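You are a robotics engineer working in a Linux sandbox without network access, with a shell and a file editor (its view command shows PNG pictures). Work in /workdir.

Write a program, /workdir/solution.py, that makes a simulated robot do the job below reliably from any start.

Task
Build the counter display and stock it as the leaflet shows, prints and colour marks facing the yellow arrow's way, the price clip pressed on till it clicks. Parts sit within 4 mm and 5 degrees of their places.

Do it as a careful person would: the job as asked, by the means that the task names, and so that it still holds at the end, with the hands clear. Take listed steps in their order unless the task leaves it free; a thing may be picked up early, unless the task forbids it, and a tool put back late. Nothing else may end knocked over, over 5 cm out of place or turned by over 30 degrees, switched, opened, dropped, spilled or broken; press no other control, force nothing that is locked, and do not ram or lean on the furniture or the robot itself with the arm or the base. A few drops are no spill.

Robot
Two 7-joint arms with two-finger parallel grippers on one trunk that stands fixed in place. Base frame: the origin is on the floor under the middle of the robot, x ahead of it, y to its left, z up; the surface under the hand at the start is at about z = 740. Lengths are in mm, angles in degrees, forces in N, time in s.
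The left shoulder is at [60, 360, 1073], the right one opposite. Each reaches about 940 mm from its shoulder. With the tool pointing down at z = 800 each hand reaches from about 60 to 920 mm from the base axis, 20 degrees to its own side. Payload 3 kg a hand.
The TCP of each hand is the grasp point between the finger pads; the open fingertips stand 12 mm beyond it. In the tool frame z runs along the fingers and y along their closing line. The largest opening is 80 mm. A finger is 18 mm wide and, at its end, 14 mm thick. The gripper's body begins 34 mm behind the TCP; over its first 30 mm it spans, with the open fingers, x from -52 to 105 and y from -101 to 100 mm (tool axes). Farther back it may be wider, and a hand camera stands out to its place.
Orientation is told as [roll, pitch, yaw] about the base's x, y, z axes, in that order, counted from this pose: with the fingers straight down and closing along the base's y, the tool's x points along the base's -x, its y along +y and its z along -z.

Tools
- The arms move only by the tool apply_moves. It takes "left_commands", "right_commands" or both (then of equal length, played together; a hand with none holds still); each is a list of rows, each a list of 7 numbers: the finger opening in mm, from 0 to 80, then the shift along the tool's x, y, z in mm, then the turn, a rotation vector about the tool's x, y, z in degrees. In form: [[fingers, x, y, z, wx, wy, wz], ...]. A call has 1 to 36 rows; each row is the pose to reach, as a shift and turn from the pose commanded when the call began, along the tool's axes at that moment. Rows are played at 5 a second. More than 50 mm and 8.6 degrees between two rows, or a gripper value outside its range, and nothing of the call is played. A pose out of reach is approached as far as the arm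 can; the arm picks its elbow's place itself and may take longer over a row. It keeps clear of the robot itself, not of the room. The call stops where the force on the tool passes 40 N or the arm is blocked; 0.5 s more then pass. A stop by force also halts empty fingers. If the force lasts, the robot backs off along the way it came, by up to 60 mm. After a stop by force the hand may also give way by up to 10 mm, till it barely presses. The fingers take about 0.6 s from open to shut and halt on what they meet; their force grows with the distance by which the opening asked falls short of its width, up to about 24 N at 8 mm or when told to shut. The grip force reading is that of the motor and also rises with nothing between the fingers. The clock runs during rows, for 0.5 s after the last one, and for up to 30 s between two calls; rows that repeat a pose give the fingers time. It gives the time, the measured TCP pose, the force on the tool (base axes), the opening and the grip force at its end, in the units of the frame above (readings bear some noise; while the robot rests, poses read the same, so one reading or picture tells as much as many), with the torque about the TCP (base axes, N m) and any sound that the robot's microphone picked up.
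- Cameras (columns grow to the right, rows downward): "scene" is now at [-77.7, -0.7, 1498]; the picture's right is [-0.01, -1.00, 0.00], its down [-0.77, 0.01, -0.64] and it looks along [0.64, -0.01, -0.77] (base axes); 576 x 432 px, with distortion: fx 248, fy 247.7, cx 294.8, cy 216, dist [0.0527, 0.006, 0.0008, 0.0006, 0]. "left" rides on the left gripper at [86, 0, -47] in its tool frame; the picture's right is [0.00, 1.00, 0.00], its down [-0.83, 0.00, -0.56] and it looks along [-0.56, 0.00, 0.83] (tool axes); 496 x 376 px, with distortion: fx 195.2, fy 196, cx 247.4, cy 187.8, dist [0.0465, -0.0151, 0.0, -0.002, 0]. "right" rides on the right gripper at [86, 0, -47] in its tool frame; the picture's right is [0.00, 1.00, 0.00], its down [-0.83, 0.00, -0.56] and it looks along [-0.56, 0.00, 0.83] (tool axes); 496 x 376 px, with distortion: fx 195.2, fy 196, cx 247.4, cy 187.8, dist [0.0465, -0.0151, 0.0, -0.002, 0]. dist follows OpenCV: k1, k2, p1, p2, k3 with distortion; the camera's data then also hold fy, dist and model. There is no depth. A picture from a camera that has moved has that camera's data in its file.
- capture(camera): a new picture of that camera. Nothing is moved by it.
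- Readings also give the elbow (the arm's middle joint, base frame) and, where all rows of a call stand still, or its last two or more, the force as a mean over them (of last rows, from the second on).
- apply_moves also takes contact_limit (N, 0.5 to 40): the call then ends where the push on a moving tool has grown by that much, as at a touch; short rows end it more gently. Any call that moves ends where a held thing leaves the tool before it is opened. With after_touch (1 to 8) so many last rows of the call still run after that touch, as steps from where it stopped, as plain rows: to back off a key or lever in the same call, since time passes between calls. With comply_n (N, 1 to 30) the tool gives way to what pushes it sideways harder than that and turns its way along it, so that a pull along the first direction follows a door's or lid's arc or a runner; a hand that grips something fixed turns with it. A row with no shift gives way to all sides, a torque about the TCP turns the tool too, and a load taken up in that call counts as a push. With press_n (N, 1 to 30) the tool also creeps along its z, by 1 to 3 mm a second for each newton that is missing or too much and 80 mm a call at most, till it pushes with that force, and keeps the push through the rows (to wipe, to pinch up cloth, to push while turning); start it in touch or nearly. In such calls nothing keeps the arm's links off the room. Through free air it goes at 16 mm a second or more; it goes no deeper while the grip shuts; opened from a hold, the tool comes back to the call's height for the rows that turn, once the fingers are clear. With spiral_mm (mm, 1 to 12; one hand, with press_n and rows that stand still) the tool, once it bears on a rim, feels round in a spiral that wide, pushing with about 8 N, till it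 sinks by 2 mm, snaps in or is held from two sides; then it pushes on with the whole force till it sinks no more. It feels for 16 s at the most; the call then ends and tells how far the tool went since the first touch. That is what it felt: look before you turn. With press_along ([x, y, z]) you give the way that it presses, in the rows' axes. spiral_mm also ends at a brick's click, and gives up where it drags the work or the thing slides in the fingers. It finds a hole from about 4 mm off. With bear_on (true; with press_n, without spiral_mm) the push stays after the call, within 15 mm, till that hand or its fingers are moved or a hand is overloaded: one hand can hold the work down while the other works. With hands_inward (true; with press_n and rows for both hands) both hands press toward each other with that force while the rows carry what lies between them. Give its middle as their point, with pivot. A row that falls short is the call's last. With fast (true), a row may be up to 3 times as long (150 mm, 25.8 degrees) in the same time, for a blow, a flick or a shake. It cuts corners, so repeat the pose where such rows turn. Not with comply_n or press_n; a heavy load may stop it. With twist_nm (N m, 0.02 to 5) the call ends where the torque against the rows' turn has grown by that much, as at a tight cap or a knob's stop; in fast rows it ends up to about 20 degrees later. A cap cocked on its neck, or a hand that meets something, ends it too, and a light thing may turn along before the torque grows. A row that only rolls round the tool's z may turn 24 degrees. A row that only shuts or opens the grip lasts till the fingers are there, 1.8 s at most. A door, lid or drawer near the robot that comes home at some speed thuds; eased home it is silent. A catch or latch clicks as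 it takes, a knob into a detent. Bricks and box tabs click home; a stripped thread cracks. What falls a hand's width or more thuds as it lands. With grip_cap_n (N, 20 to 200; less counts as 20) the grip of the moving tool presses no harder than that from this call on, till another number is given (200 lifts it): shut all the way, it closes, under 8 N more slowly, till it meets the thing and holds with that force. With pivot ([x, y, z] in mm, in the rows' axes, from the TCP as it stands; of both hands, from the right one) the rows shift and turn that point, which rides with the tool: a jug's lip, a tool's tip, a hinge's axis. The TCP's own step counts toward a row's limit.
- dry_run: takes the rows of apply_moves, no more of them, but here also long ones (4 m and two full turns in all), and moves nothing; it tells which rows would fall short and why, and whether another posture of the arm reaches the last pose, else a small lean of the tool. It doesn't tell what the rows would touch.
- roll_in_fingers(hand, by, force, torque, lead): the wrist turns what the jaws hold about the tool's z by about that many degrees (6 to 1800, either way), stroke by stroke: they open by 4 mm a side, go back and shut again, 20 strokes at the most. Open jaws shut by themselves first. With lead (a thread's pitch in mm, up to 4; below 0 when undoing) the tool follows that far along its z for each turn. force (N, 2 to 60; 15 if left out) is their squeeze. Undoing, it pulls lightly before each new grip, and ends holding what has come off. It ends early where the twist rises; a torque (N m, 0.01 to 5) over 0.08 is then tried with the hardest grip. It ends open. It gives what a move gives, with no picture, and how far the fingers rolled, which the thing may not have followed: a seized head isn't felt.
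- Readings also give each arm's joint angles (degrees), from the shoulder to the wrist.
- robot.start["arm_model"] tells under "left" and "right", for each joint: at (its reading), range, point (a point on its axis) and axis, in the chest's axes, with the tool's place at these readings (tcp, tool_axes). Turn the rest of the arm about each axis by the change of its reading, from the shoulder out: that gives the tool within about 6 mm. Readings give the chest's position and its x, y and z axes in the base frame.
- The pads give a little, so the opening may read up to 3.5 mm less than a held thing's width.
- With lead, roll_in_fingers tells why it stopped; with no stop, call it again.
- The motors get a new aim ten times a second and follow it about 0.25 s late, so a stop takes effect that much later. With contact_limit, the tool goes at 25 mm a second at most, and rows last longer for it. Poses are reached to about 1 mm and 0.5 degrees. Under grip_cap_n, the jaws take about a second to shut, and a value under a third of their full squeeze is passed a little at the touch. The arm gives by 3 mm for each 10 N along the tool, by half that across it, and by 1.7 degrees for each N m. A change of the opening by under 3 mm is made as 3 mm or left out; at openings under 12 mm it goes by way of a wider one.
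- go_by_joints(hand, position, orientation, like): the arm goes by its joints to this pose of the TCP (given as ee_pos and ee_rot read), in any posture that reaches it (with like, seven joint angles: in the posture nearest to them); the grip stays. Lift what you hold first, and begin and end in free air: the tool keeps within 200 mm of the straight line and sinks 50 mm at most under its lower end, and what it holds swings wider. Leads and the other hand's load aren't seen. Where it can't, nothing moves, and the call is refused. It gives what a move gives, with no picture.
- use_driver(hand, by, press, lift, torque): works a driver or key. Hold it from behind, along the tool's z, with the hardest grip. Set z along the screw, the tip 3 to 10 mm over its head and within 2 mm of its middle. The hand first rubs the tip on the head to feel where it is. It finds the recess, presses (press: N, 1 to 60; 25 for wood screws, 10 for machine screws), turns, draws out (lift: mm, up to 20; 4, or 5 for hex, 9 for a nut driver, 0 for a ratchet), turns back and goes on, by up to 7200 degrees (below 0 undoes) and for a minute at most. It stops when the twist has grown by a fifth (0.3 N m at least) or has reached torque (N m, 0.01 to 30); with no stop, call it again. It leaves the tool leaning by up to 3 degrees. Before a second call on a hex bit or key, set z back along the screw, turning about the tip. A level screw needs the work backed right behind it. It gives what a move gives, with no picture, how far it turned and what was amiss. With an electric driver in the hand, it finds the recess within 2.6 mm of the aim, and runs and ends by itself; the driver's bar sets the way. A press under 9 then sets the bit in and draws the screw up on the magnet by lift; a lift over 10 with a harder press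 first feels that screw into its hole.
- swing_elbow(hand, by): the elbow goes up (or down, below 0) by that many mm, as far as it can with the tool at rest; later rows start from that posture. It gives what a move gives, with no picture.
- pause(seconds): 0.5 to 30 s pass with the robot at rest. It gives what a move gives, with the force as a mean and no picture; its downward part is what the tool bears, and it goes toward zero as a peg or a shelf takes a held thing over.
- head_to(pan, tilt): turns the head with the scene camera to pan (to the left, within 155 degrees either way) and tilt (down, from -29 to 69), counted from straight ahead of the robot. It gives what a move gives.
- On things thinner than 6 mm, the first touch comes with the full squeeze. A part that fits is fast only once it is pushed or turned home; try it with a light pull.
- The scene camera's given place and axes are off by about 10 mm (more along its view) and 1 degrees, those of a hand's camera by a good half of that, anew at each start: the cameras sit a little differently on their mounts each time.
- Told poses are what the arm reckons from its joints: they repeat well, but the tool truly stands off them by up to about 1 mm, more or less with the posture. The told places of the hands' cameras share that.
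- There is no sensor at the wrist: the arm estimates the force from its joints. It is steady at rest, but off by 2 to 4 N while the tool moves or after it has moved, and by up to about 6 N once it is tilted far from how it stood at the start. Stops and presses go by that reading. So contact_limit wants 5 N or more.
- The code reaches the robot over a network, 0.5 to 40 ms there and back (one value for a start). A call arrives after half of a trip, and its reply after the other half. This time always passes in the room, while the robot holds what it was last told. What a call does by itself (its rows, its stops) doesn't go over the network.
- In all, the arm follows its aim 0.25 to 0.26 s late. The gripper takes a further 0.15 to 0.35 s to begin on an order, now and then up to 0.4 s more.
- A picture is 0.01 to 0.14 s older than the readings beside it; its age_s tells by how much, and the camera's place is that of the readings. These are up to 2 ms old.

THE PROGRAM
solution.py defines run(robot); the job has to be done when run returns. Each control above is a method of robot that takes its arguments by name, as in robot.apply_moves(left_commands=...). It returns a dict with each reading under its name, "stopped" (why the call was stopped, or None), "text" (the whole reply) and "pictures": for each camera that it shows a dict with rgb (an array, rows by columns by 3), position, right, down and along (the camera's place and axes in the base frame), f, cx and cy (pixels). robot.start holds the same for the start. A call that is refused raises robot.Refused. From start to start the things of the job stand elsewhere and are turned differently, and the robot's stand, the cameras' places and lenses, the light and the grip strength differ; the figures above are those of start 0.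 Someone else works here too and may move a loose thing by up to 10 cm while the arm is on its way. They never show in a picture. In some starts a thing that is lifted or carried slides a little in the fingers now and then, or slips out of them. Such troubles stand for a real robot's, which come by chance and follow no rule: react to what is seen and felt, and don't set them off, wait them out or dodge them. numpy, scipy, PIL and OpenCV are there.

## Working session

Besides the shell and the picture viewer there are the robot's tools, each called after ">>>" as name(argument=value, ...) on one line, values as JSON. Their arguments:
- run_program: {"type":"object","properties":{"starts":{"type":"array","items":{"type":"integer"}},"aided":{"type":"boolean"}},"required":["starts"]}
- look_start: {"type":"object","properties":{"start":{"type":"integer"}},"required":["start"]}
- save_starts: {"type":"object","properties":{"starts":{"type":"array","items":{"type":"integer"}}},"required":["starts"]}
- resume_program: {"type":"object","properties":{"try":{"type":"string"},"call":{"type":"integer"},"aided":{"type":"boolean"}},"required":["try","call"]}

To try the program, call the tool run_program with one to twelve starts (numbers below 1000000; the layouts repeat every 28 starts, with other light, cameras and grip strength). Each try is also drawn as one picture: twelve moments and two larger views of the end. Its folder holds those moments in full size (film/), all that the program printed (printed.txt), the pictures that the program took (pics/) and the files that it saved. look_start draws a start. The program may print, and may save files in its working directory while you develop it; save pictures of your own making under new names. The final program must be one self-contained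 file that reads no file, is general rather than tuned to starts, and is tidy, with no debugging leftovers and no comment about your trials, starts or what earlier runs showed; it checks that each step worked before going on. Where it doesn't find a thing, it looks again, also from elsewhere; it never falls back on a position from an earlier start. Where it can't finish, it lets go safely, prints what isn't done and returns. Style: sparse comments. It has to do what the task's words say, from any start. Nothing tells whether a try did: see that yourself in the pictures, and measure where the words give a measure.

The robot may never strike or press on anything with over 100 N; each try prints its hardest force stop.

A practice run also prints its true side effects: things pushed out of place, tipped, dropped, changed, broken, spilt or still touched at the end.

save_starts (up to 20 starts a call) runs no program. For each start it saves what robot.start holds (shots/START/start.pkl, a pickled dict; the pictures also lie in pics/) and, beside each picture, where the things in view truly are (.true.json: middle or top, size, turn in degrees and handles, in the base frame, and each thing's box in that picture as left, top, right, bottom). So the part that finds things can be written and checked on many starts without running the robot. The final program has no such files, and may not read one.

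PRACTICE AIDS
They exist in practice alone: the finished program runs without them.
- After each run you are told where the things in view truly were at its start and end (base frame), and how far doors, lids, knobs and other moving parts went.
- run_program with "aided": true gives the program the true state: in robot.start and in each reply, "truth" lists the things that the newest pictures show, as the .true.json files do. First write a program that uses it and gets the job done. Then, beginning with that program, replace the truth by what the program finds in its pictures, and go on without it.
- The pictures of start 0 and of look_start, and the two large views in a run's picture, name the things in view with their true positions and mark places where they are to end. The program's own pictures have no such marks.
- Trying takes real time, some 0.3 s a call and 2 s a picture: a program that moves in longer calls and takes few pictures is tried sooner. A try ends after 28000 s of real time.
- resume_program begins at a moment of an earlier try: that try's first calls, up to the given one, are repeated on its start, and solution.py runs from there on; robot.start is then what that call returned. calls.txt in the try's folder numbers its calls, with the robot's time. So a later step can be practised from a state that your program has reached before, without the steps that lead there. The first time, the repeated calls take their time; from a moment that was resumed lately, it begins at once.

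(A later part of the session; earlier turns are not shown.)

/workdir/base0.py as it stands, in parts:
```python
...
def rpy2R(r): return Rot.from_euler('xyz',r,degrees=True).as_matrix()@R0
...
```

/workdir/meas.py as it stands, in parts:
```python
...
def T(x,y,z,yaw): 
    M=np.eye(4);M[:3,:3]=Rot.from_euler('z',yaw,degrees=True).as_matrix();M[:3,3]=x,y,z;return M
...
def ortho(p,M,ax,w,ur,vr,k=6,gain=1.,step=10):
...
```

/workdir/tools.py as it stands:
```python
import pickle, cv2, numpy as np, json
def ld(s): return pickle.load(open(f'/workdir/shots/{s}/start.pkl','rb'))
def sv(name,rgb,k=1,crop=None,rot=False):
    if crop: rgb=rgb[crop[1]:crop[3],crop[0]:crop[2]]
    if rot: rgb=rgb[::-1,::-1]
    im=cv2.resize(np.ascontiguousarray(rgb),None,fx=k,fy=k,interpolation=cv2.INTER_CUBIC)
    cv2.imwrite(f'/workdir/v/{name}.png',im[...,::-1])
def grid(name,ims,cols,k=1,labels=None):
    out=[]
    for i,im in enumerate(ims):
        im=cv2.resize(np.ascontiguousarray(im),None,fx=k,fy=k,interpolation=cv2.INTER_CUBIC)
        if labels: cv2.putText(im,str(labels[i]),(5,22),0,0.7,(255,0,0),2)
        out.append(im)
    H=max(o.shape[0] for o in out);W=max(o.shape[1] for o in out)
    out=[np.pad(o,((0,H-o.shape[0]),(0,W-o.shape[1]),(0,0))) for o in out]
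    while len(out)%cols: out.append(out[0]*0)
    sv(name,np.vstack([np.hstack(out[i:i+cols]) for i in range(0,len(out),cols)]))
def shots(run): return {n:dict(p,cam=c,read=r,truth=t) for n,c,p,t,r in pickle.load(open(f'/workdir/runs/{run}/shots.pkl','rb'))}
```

>>> run_program(starts=[0], aided=true)

```text
start 0: the program ran to its end; ended at 176 s after 137 calls; force stops 8, the hardest at 50 N; side effects: none; picture: runs/006_start0/film.png
truly, at the start (base frame, mm): display base middle [482.0, 32.0, 758.0], turned -92.0 degrees; stepped wing middle [484.0, 394.0, 849.0], turned -97.0 degrees; stepped wing middle [479.0, 360.0, 849.0], turned -97.0 degrees; back brace middle [470.0, 290.0, 777.0], turned -7.0 degrees; header card middle [475.0, 325.0, 799.0], turned -7.0 degrees; round topper middle [384.0, 245.0, 785.0], turned -7.0 degrees; lip balm tier middle [562.0, -260.0, 762.0], turned -90.0 degrees; lip balm carton middle [368.0, -260.0, 785.0], turned -90.0 degrees; lip balm carton middle [368.0, -148.0, 785.0], turned -90.0 degrees; lip balm carton middle [395.0, -436.0, 776.0], turned 140.0 degrees; serum tier middle [628.0, -260.0, 762.0], turned -90.0 degrees; serum bottle middle [368.0, -316.0, 788.0], turned -90.0 degrees; serum bottle middle [426.0, -293.0, 788.0], turned -90.0 degrees; serum bottle middle [584.0, -431.0, 779.0], turned -147.0 degrees; cream tier middle [496.0, -260.0, 762.0], turned -90.0 degrees; cream carton middle [426.0, -359.0, 791.0], turned -90.0 degrees
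truly, at the end (base frame, mm): display base middle [482.0, 32.0, 758.0], turned -92.0 degrees; stepped wing middle [485.0, 399.0, 849.0], turned -97.0 degrees; stepped wing middle [480.0, 361.0, 849.0], turned -97.0 degrees; back brace middle [470.0, 290.0, 777.0], turned -7.0 degrees; header card middle [475.0, 325.0, 799.0], turned -7.0 degrees; round topper middle [384.0, 246.0, 785.0], turned -7.0 degrees; lip balm tier middle [562.0, -260.0, 762.0], turned -90.0 degrees; lip balm carton middle [368.0, -260.0, 785.0], turned -90.0 degrees; lip balm carton middle [368.0, -148.0, 785.0], turned -90.0 degrees; lip balm carton middle [395.0, -436.0, 776.0], turned 140.0 degrees; serum tier middle [628.0, -260.0, 762.0], turned -90.0 degrees; serum bottle middle [368.0, -316.0, 788.0], turned -90.0 degrees; serum bottle middle [426.0, -293.0, 788.0], turned -90.0 degrees; serum bottle middle [584.0, -431.0, 779.0], turned -147.0 degrees; cream tier middle [496.0, -260.0, 762.0], turned -90.0 degrees; cream carton middle [426.0, -359.0, 791.0], turned -90.0 degrees
```

```bash
cd /workdir; grep -n -E "^go" runs/006_start0/log.txt | grep -v "None \[" | cut -c1-250; grep -E "grip_width|finger_force|wrist_force" runs/006_start0/log.txt | grep left | tr '\n' ' '; python3 -c "
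from tools import *
S=shots('006_start0')
n=['g80_0','g80_-90','g4_0','n0','topper_pre','topper_own','brace_own','header_own','wing_pre']
grid('a',[S[i]['rgb'][::-1,::-1] for i in n],3,1.2,n)
"
```

```text
19:go right [ 500.    87.1 1045. ] err [  0.7 -22.1  11.9] 0.7 stopped in row 3 (right hand): the force on the tool passed its limit at 40 N (the readings are from after the stop) (hand on the other arm); the commanded pose is now the measured one []
20:go left [ 500  150 1000] err [ 9.4 -0.3  1.5] 57.1 stopped in row 7 (left hand): the force on the tool passed its limit at 50 N (the readings are from after the stop) (hand on the other arm); the commanded pose is now the measured one []
22:go left [ 383.6  241.5 1060. ] err [ 79.4 -64.5 -38.7] 5.1 stopped in row 3 (left hand): the force on the tool passed its limit at 40 N (the readings are from after the stop); the commanded pose is now the measured one []
23:go left [383.6 241.5 838. ] err [ 66.8 -52.2 148.7] 3.2 stopped in row 3 (right hand): the force on the tool passed its limit at 40 N (the readings are from after the stop) (hand on the other arm); the commanded pose is now the measured one []
24:go left [383.6 241.5 803. ] err [ 65.3 -49.5 177.9] 0.4 stopped in row 1 (left hand): the force on the tool changed by as much as was asked; the commanded pose now lies on the row's line, as far along as the tool got []
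25:go left [383.6 241.5 803. ] err [ 8.  -4.5 21.9] 0.1 stopped in row 5 (left hand): the force on the tool passed its limit at 40 N (the readings are from after the stop); the commanded pose is now the measured one []
52:go left [ 500   80 1020] err [-4.4  7.4  2. ] 4.2 stopped in row 5 (right hand): the force on the tool passed its limit at 43 N (the readings are from after the stop) (hand on the other arm); the commanded pose is now the measured one []
56:go left [ 500   80 1020] err [-0.3 -0.9  1.9] 24.7 stopped in row 11 (left hand): the force on the tool passed its limit at 40 N (the readings are from after the stop); the commanded pose is now the measured one []
60:go left [391.6 237.  824.9] err [ 0.5 -0.5  0.3] 0.6 stopped in row 1 (left hand): the force on the tool changed by as much as was asked; the commanded pose now lies on the row's line, as far along as the tool got []
65:go left [470. 290. 798.] err [ 0.3  0.1 24.6] 0.1 stopped in row 1 (left hand): the force on the tool changed by as much as was asked; the commanded pose now lies on the row's line, as far along as the tool got []
66:go left [470. 290. 798.] err [ 2.5  0.4 22.5] 2.1 stopped in row 1 (left hand): the force on the tool passed its limit at 40 N (the readings are from after the stop); the commanded pose is now the measured one []
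left_wrist_force: [-0.1, 1.0, 7.2] left_grip_width: 0.0 left_finger_force: 0.1 left_wrist_force: [-0.5, 2.9, 3.9] left_grip_width: 23.7 left_finger_force: 0.1 left_wrist_force: [-0.2, 1.4, -0.8] left_grip_width: 3.8 left_finger_force: 24.0 left_wrist_force: [-0.7, -0.1, 1.4] left_grip_width: 3.8 left_finger_force: 24.3 
```

View /workdir/v/a.png

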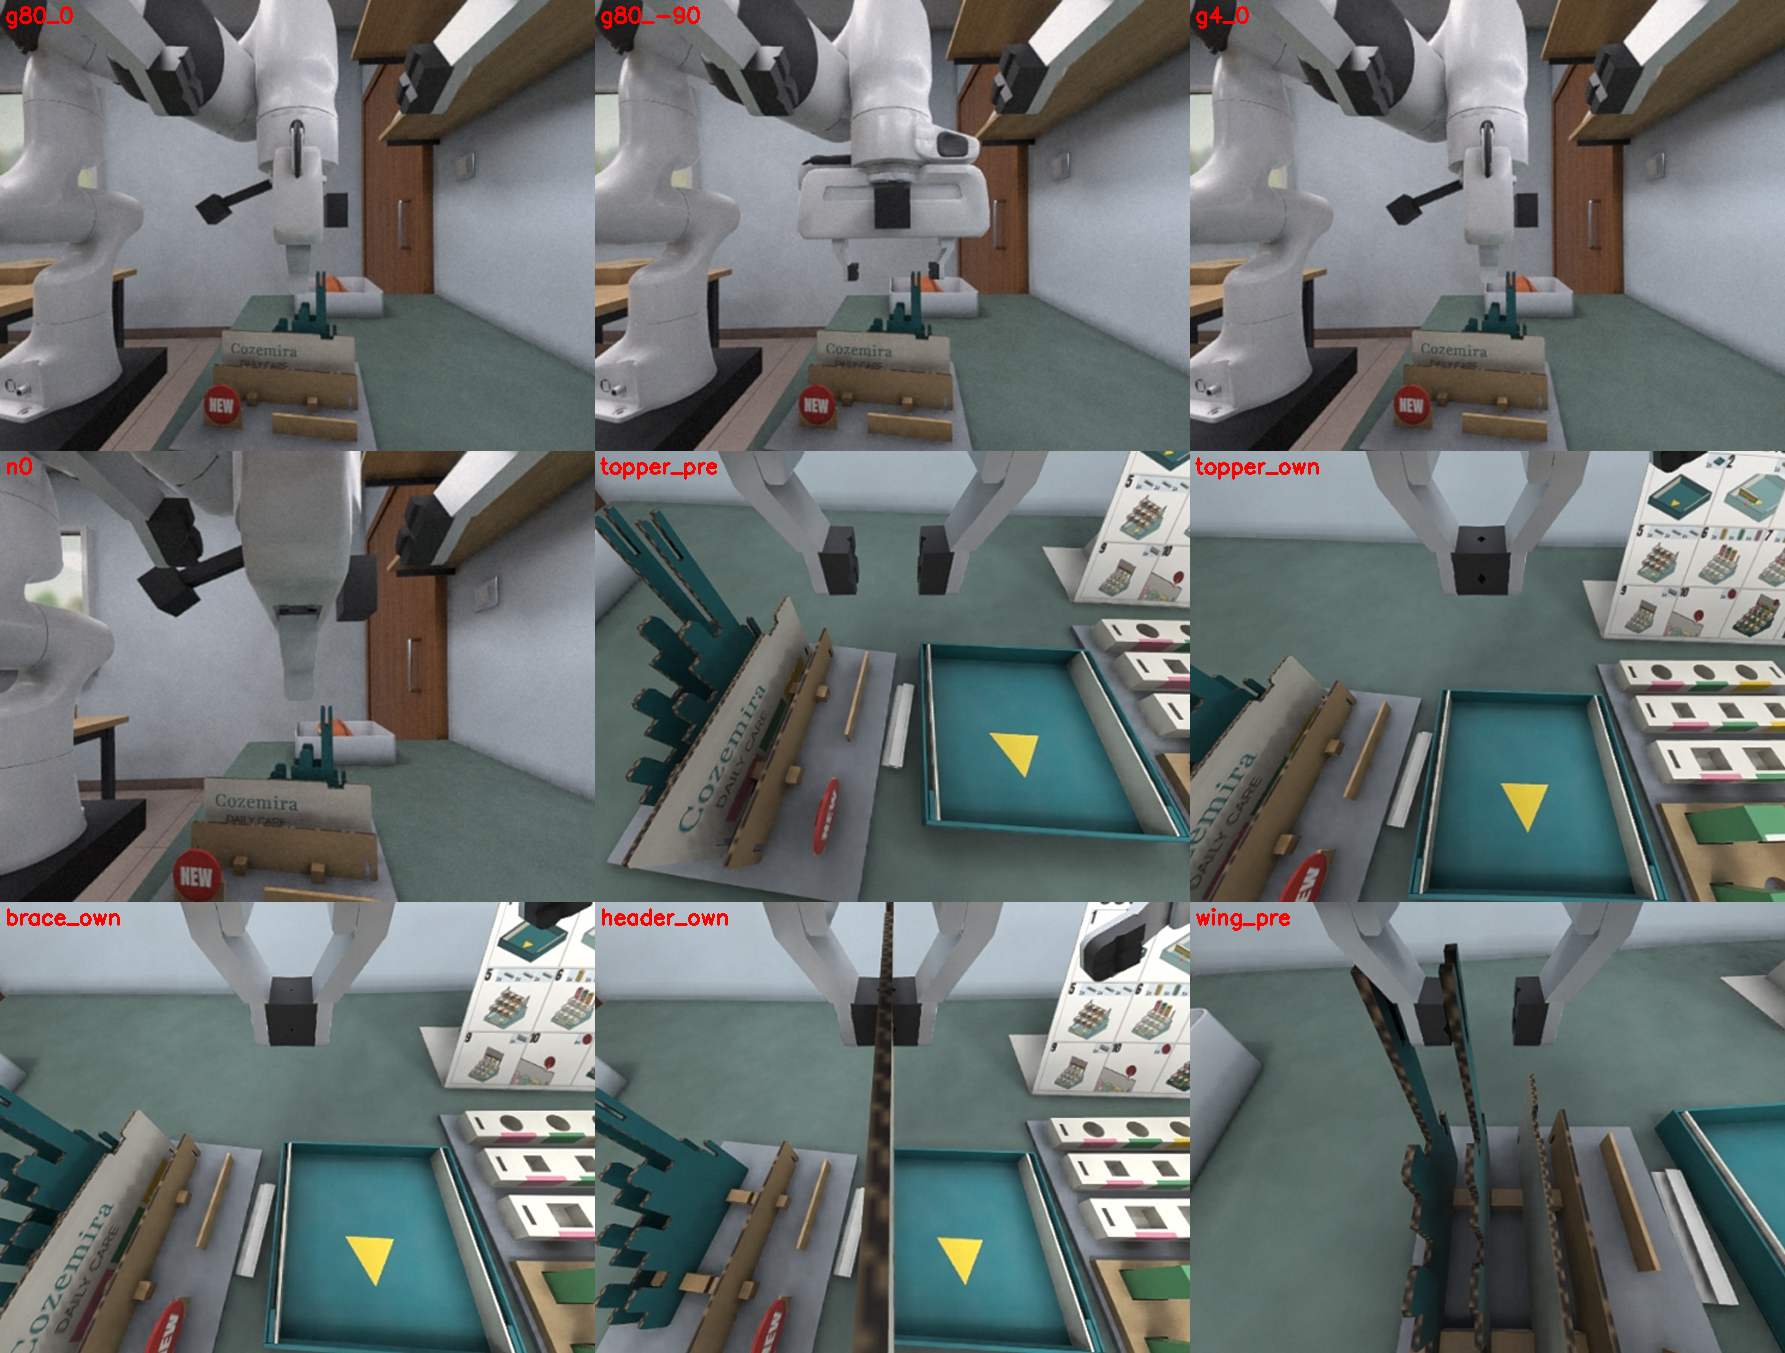

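```bash
cd /workdir; python3 -c "
from meas import *
from base0 import rpy2R
S=shots('006_start0')
def tool(p,h='left'):
    M=np.eye(4);M[:3,:3]=rpy2R(p['read'][h+'_ee_rot'])@np.diag([-1,1,-1]);M[:3,3]=p['read'][h+'_ee_pos'];return M
for n in ('wing','header'): print([t for t in S[n]['truth'] if n in t['name']], S[n]['read']['left_ee_pos'],S[n]['read']['left_ee_rot'])
M=tool(S['wing'])@T(-63.5,0,-185,-90)
a=[ortho(S['wing'],M,(1,2),2,(-105,105),(-8,210),k=4.4,gain=1.6)]
M=tool(S['g80_-90'])
a.append(ortho(S['g80_-90'],M,(1,2),0,(-115,115),(-20,200),k=4.2,gain=1.2))
b=[ortho(S['header'],tool(S['header'])@T(0,0,-91,0),(0,2),-2,(-130,130),(-8,108),k=4.4,gain=1.4),ortho(S['g80_0'],tool(S['g80_0']),(0,2),0,(-115,65),(-20,110),k=4.2,gain=1.2)]
grid('a',a+b,2)
"
```

```text
[{'name': 'stepped wing', 'centre': [484.0, 394.0, 849.0], 'size': [4.0, 187.0, 200.0], 'yaw': -97.0, 'tilt': 0, 'foot_top_z': [749.0, 949.0]}, {'name': 'stepped wing', 'centre': [499.0, 120.0, 1026.0], 'size': [4.0, 187.0, 200.0], 'yaw': -90.0, 'tilt': 1, 'foot_top_z': [925.0, 1126.0]}] [560.6, 120.2, 1110.2] [-0.1, -0.1, 0.2]
[{'name': 'header card', 'centre': [499.0, 122.0, 1005.0], 'size': [246.0, 4.0, 100.0], 'yaw': 0.0, 'tilt': 0, 'foot_top_z': [954.0, 1055.0]}] [498.7, 121.3, 1045.4] [-0.1, 0.0, -0.4]
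```

View /workdir/v/a.png

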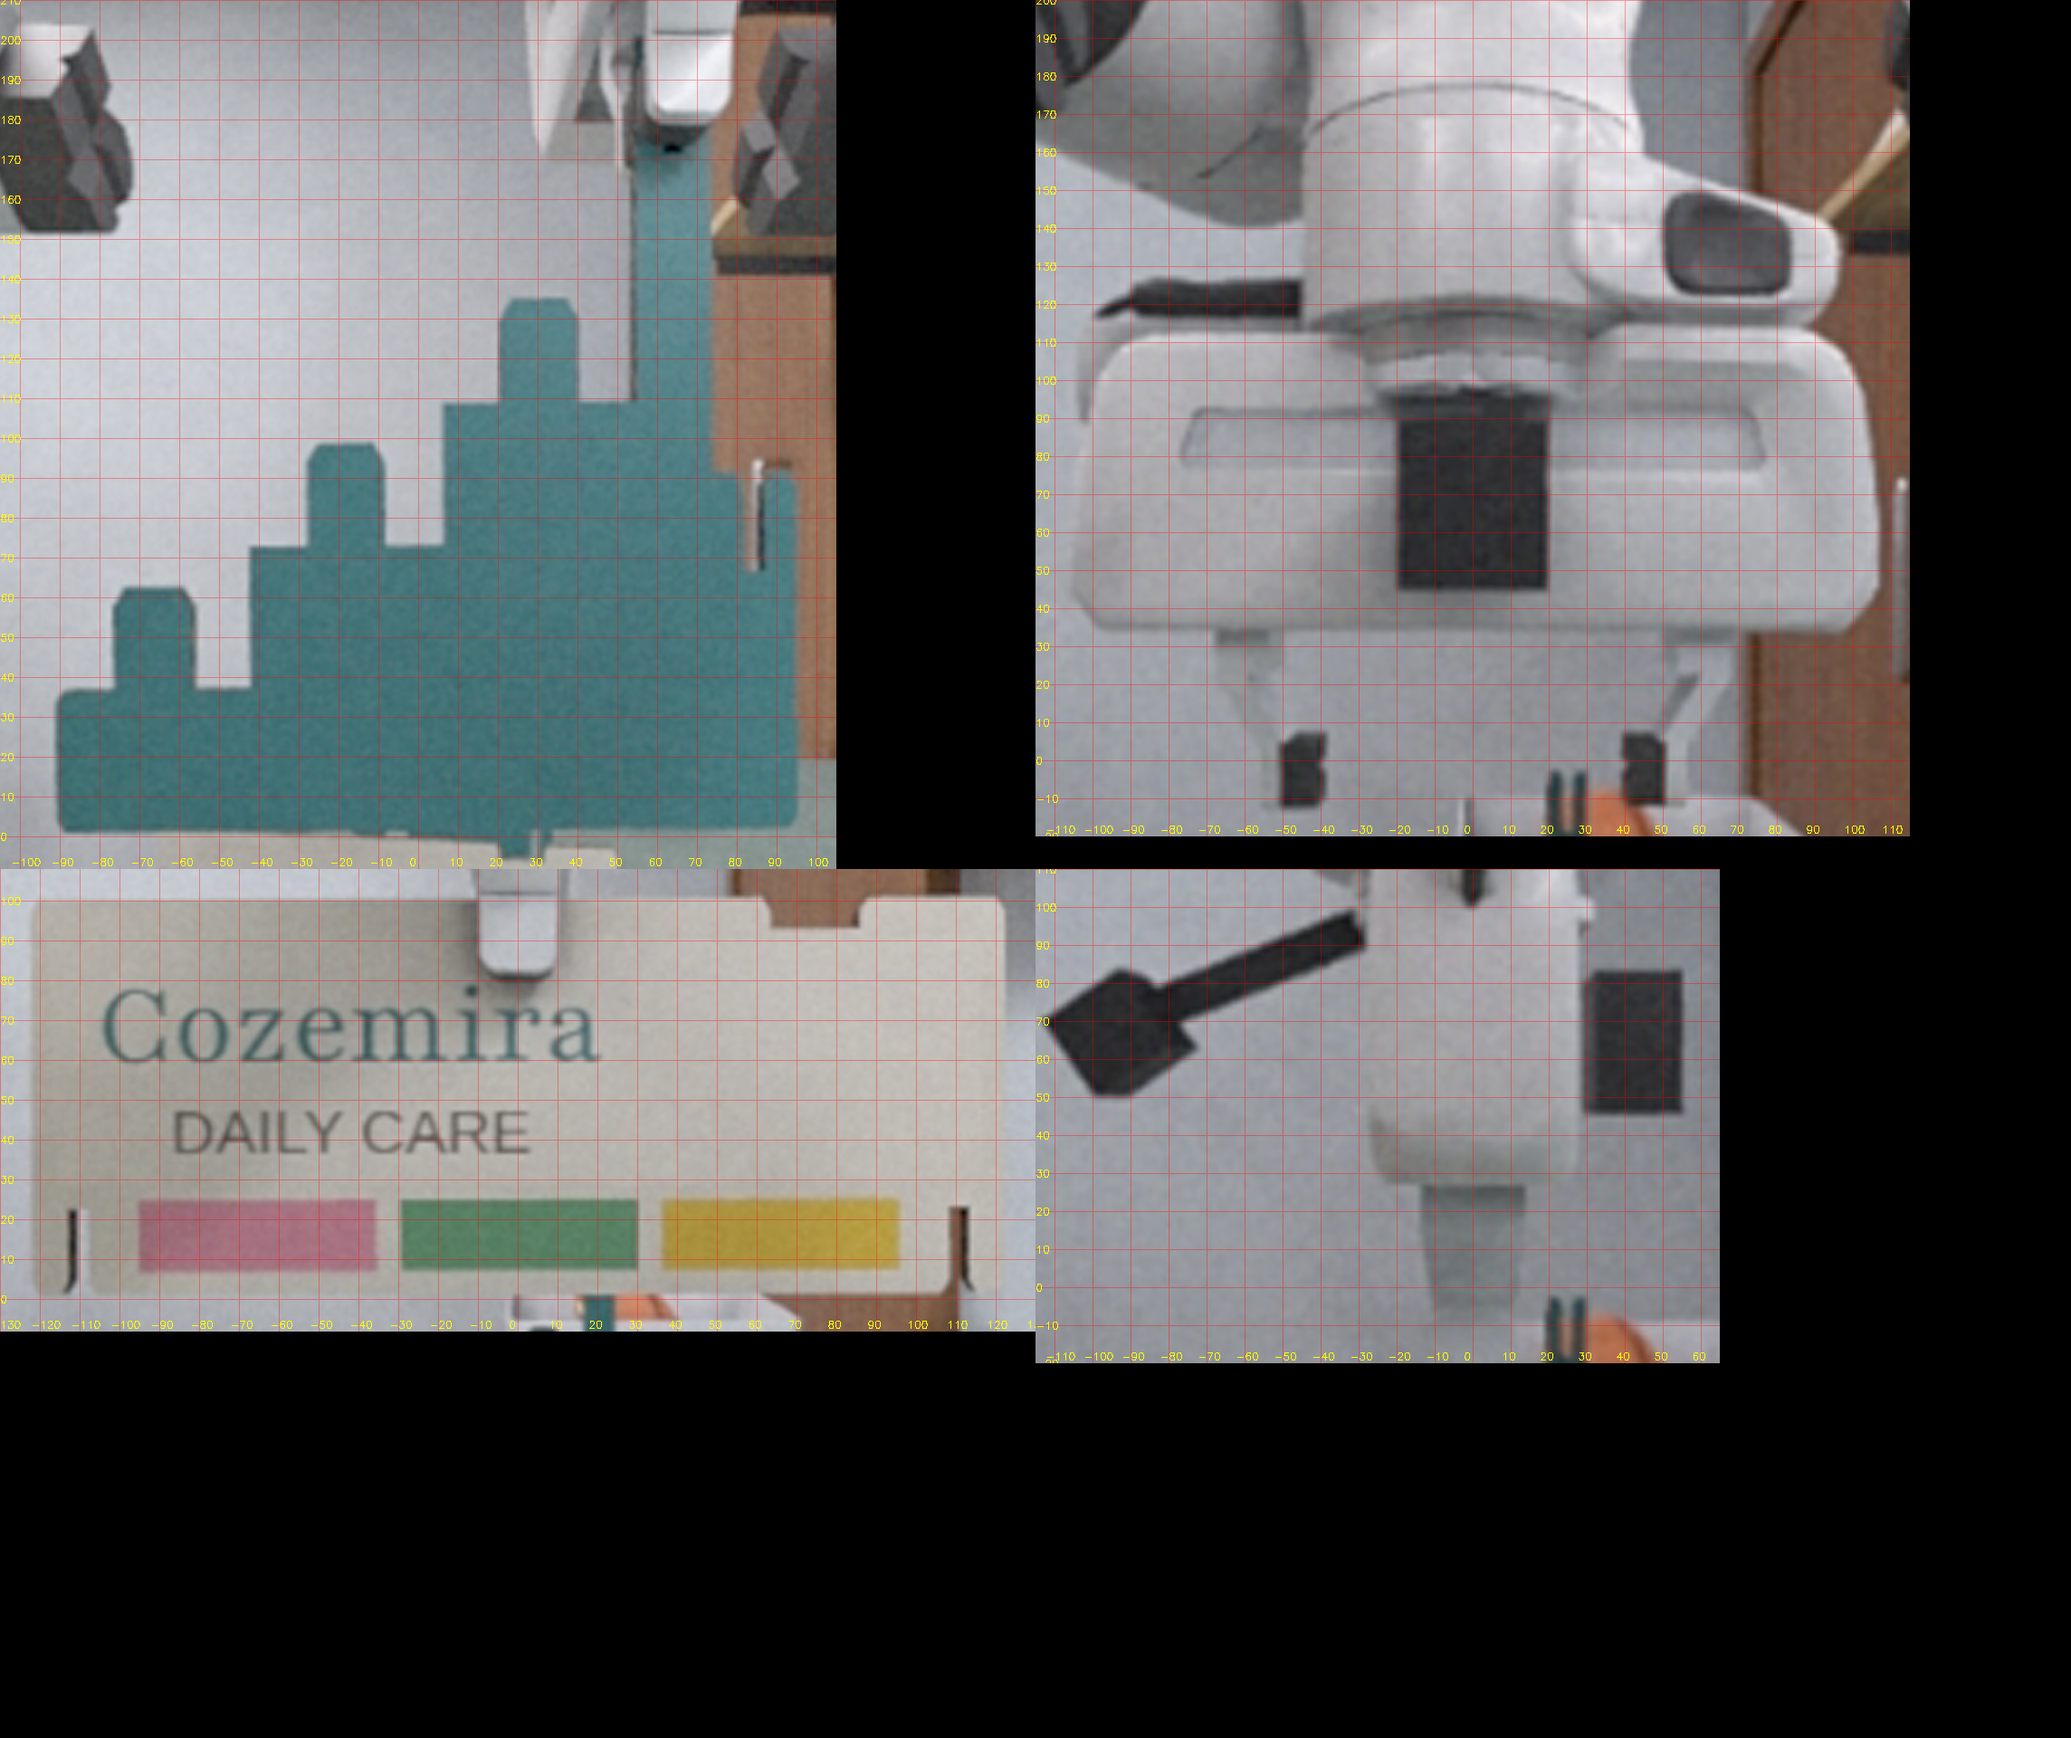

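```bash
cd /workdir; python3 -c "
from meas import *
S=shots('005_start0')
Rk=T(475,325,749,-7)
a=[ortho(S['l11'],Rk,(0,1),0,(-150,150),(-170,-70),k=5,gain=1.1),ortho(S['l21'],Rk,(0,1),0,(-150,150),(-130,110),k=3.3,gain=1.3)]
b=[ortho(S['l17'],Rk,(0,2),-92,(-120,120),(-5,70),k=5,gain=1.1),ortho(S['l14'],Rk,(0,2),-87,(-120,0),(-5,70),k=6,gain=1.3)]
grid('a',[a[0],b[0],np.hstack([a[1][:,:],np.pad(b[1],((0,a[1].shape[0]-b[1].shape[0]),(0,0),(0,0)))])],1)
grid('b',[S['l11']['rgb'][::-1,::-1][65:225,220:300],S['l13']['rgb'][::-1,::-1][155:305,130:280],S['l12']['rgb'][::-1,::-1][120:220,225:285],S['l17']['rgb'][::-1,::-1][250:310,300:496],S['l14']['rgb'][::-1,::-1][150:220,130:280],S['l16']['rgb'][::-1,::-1][150:240,230:320]],3,4)
"
```

```text
(no output)
```

View /workdir/v/a.png

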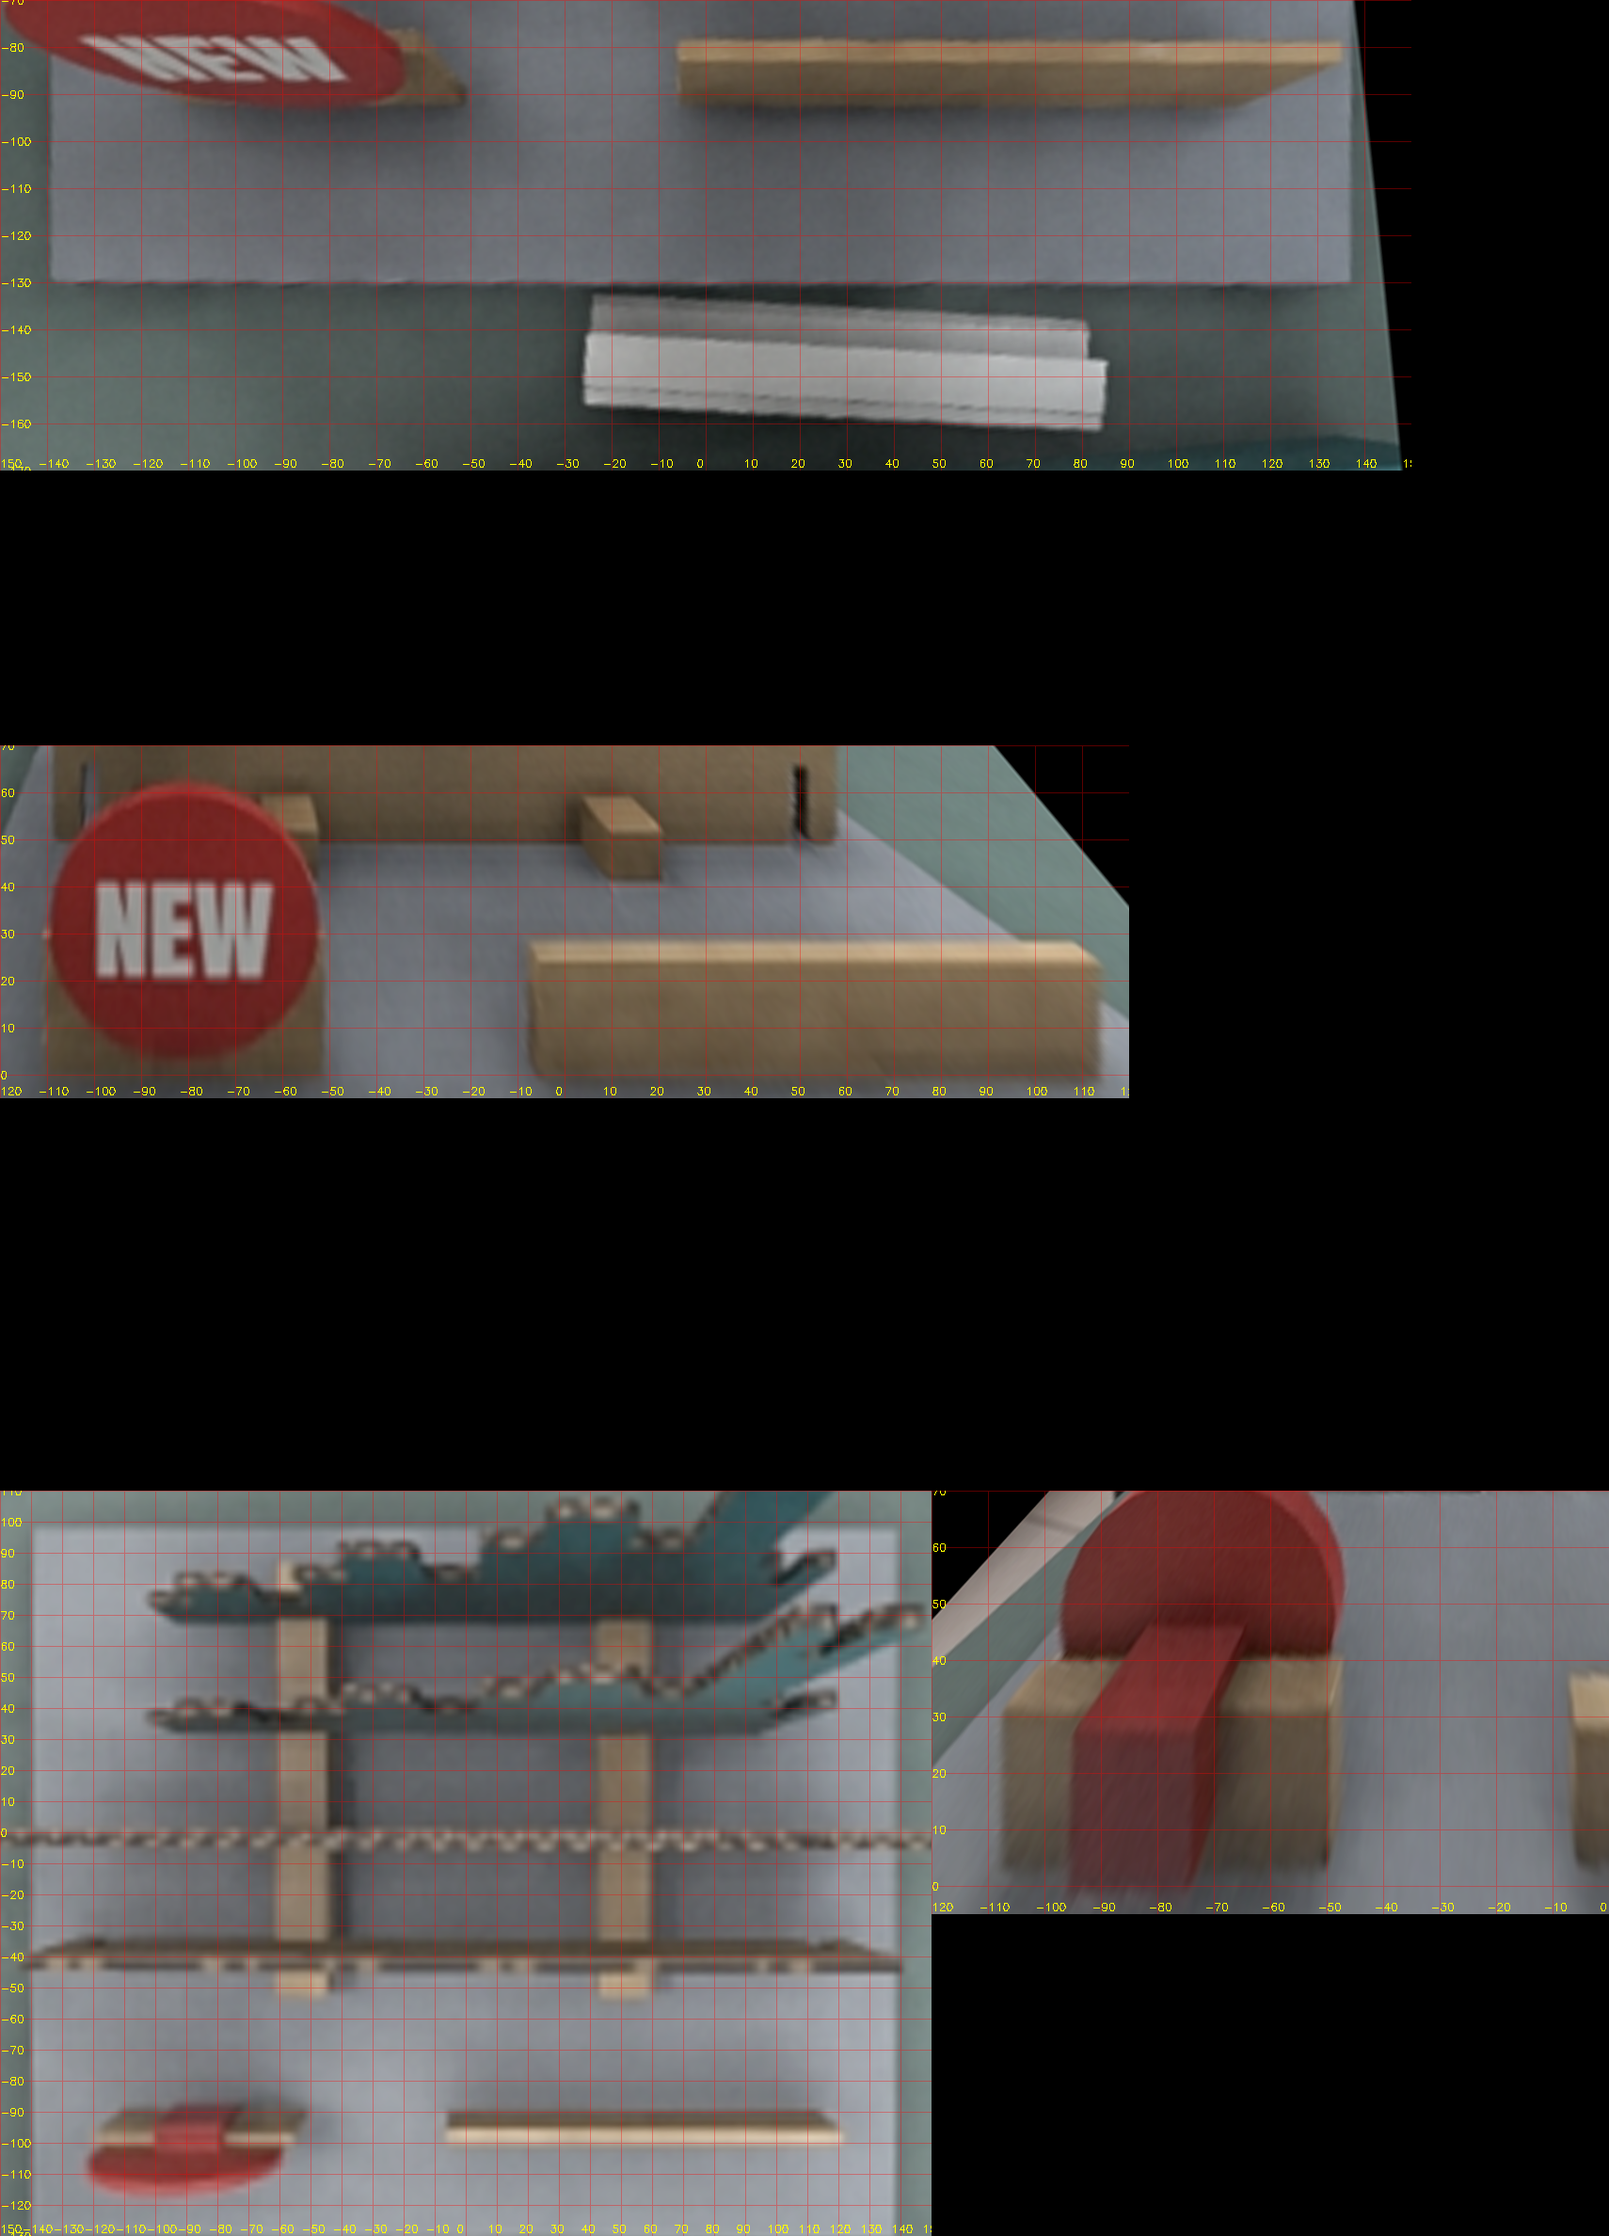

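View /workdir/v/b.png

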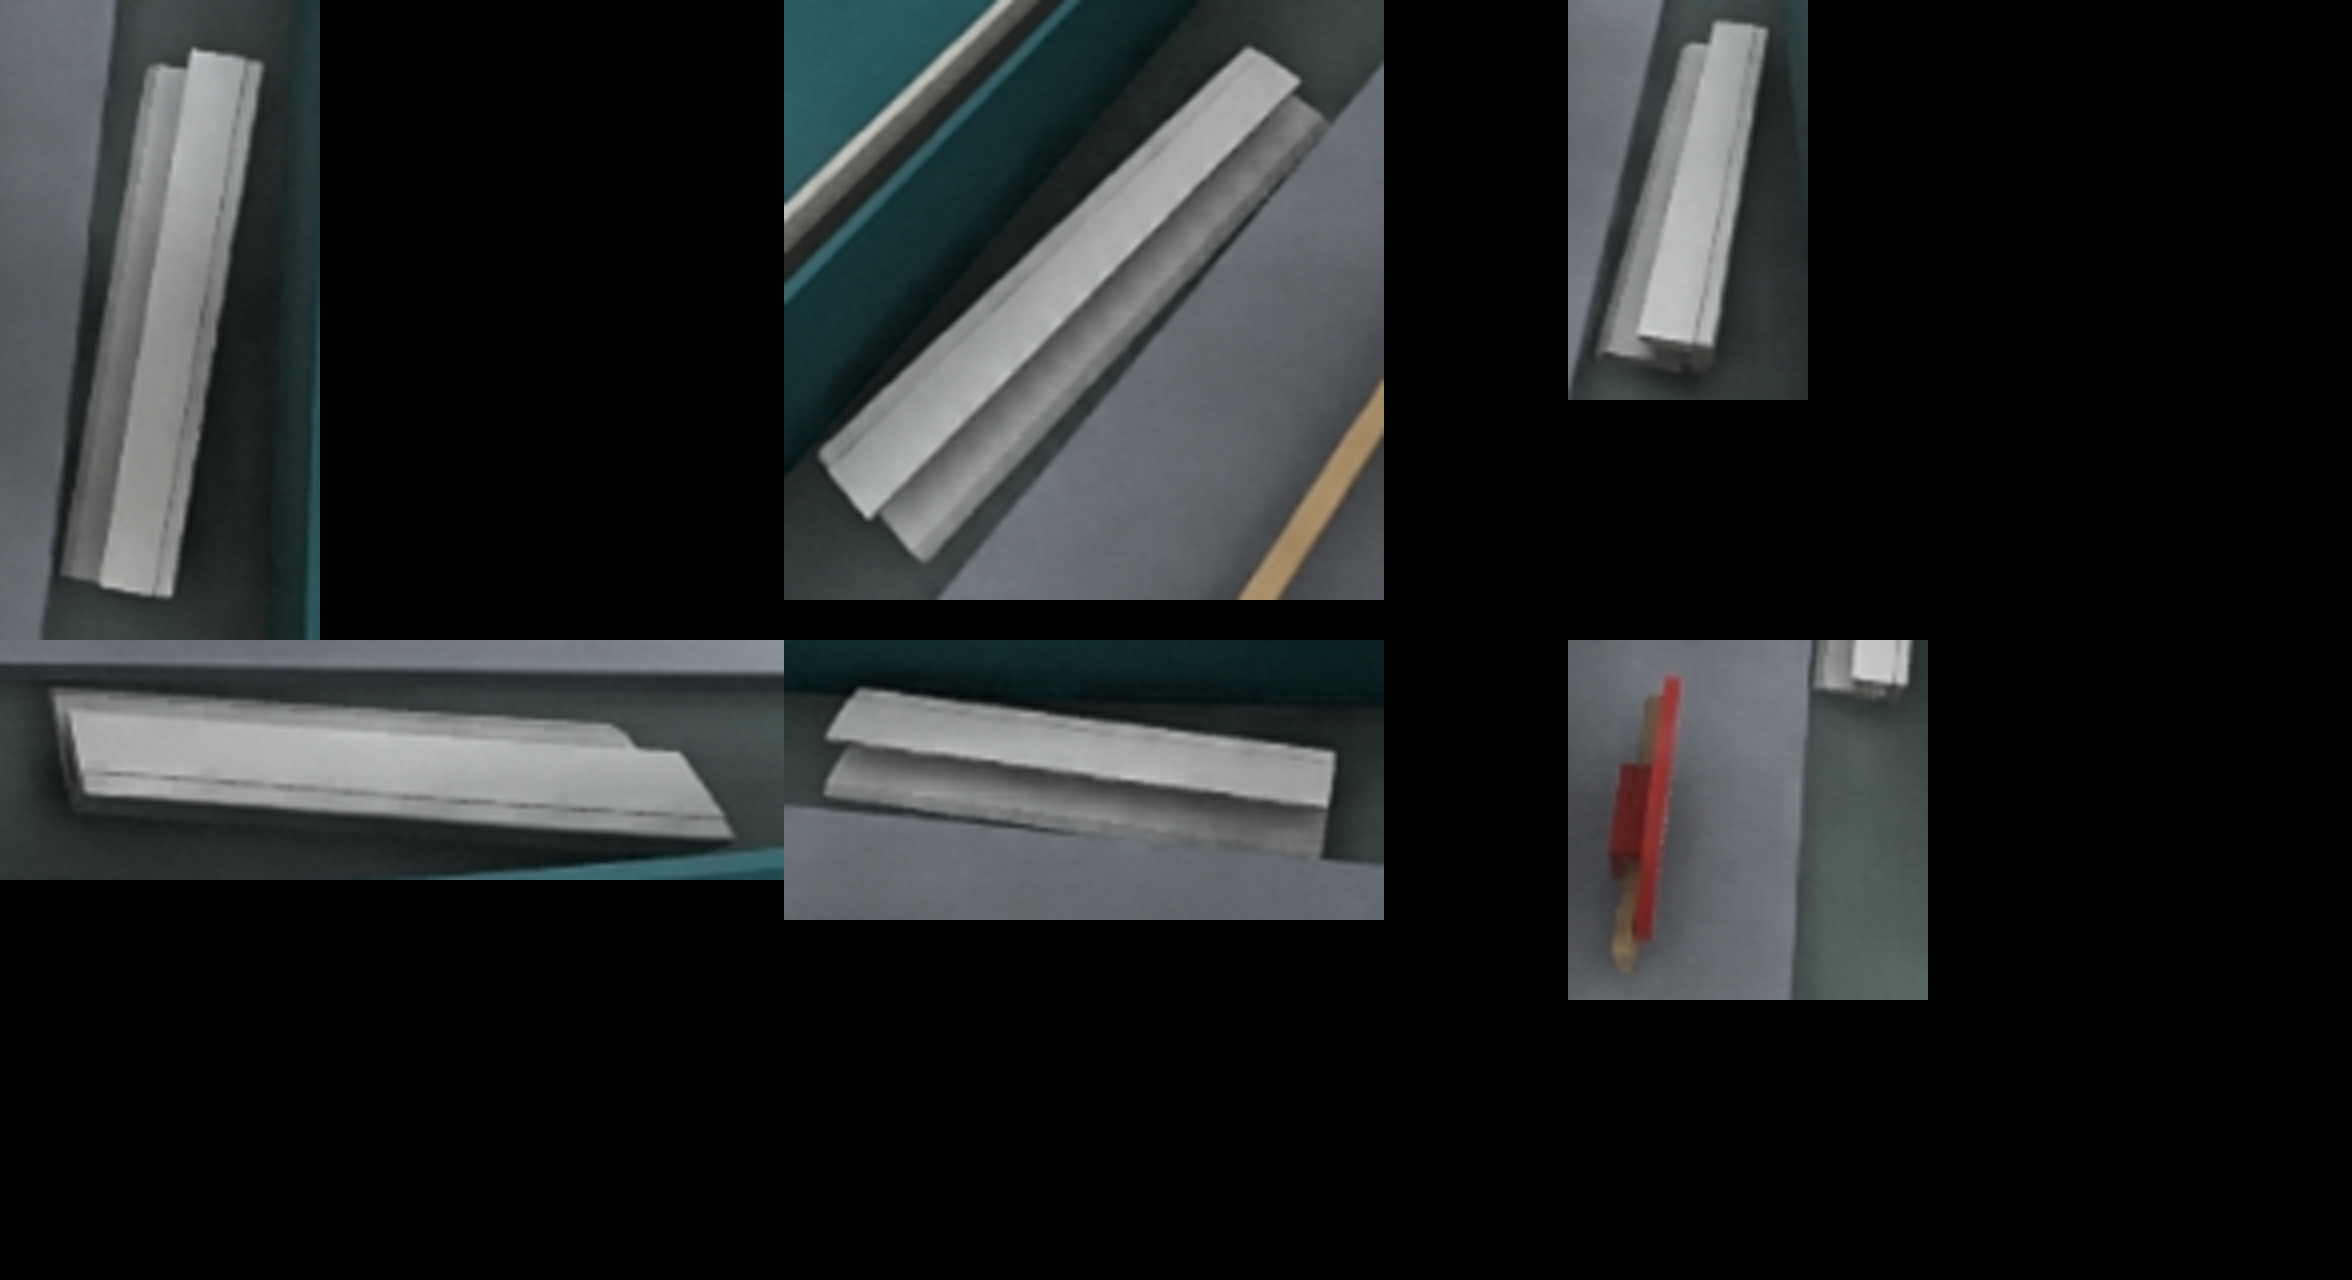

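```bash
cd /workdir
python3 -c "
from meas import *
S=shots('005_start0')
Rk=T(496,-260,749,-90)
a=[ortho(S['r7'],Rk,(0,1),10,(-150,150),(-170,-30),k=3.5,gain=1.1)[:,:1050], ortho(S['r20'],T(584,-431,740,0),(0,2),0,(-30,30),(-5,90),k=5.15,gain=1.2),ortho(S['r14'],T(426,-359,749,-90),(0,2),-13,(-30,30),(-5,90),k=5.15,gain=1.2)]
h=min(x.shape[0] for x in a)
a=np.hstack([x[:h] for x in a])
b=[ortho(S['r3'],Rk,(0,1),0,(-150,150),(100,260),k=3)[:480],ortho(S['l9'],T(482,32,740,-92),(0,1),3,(-40,40),(-80,20),k=4.8)[:480],ortho(S['r9'],T(368,-260,749,-90),(0,2),-11,(-30,30),(-5,90),k=5.06,gain=1.2)[:480]]
b=np.hstack(b)
sv('a',np.vstack([a,np.pad(b,((0,0),(0,a.shape[1]-b.shape[1]),(0,0)))]))
"
```

```text
(no output)
```

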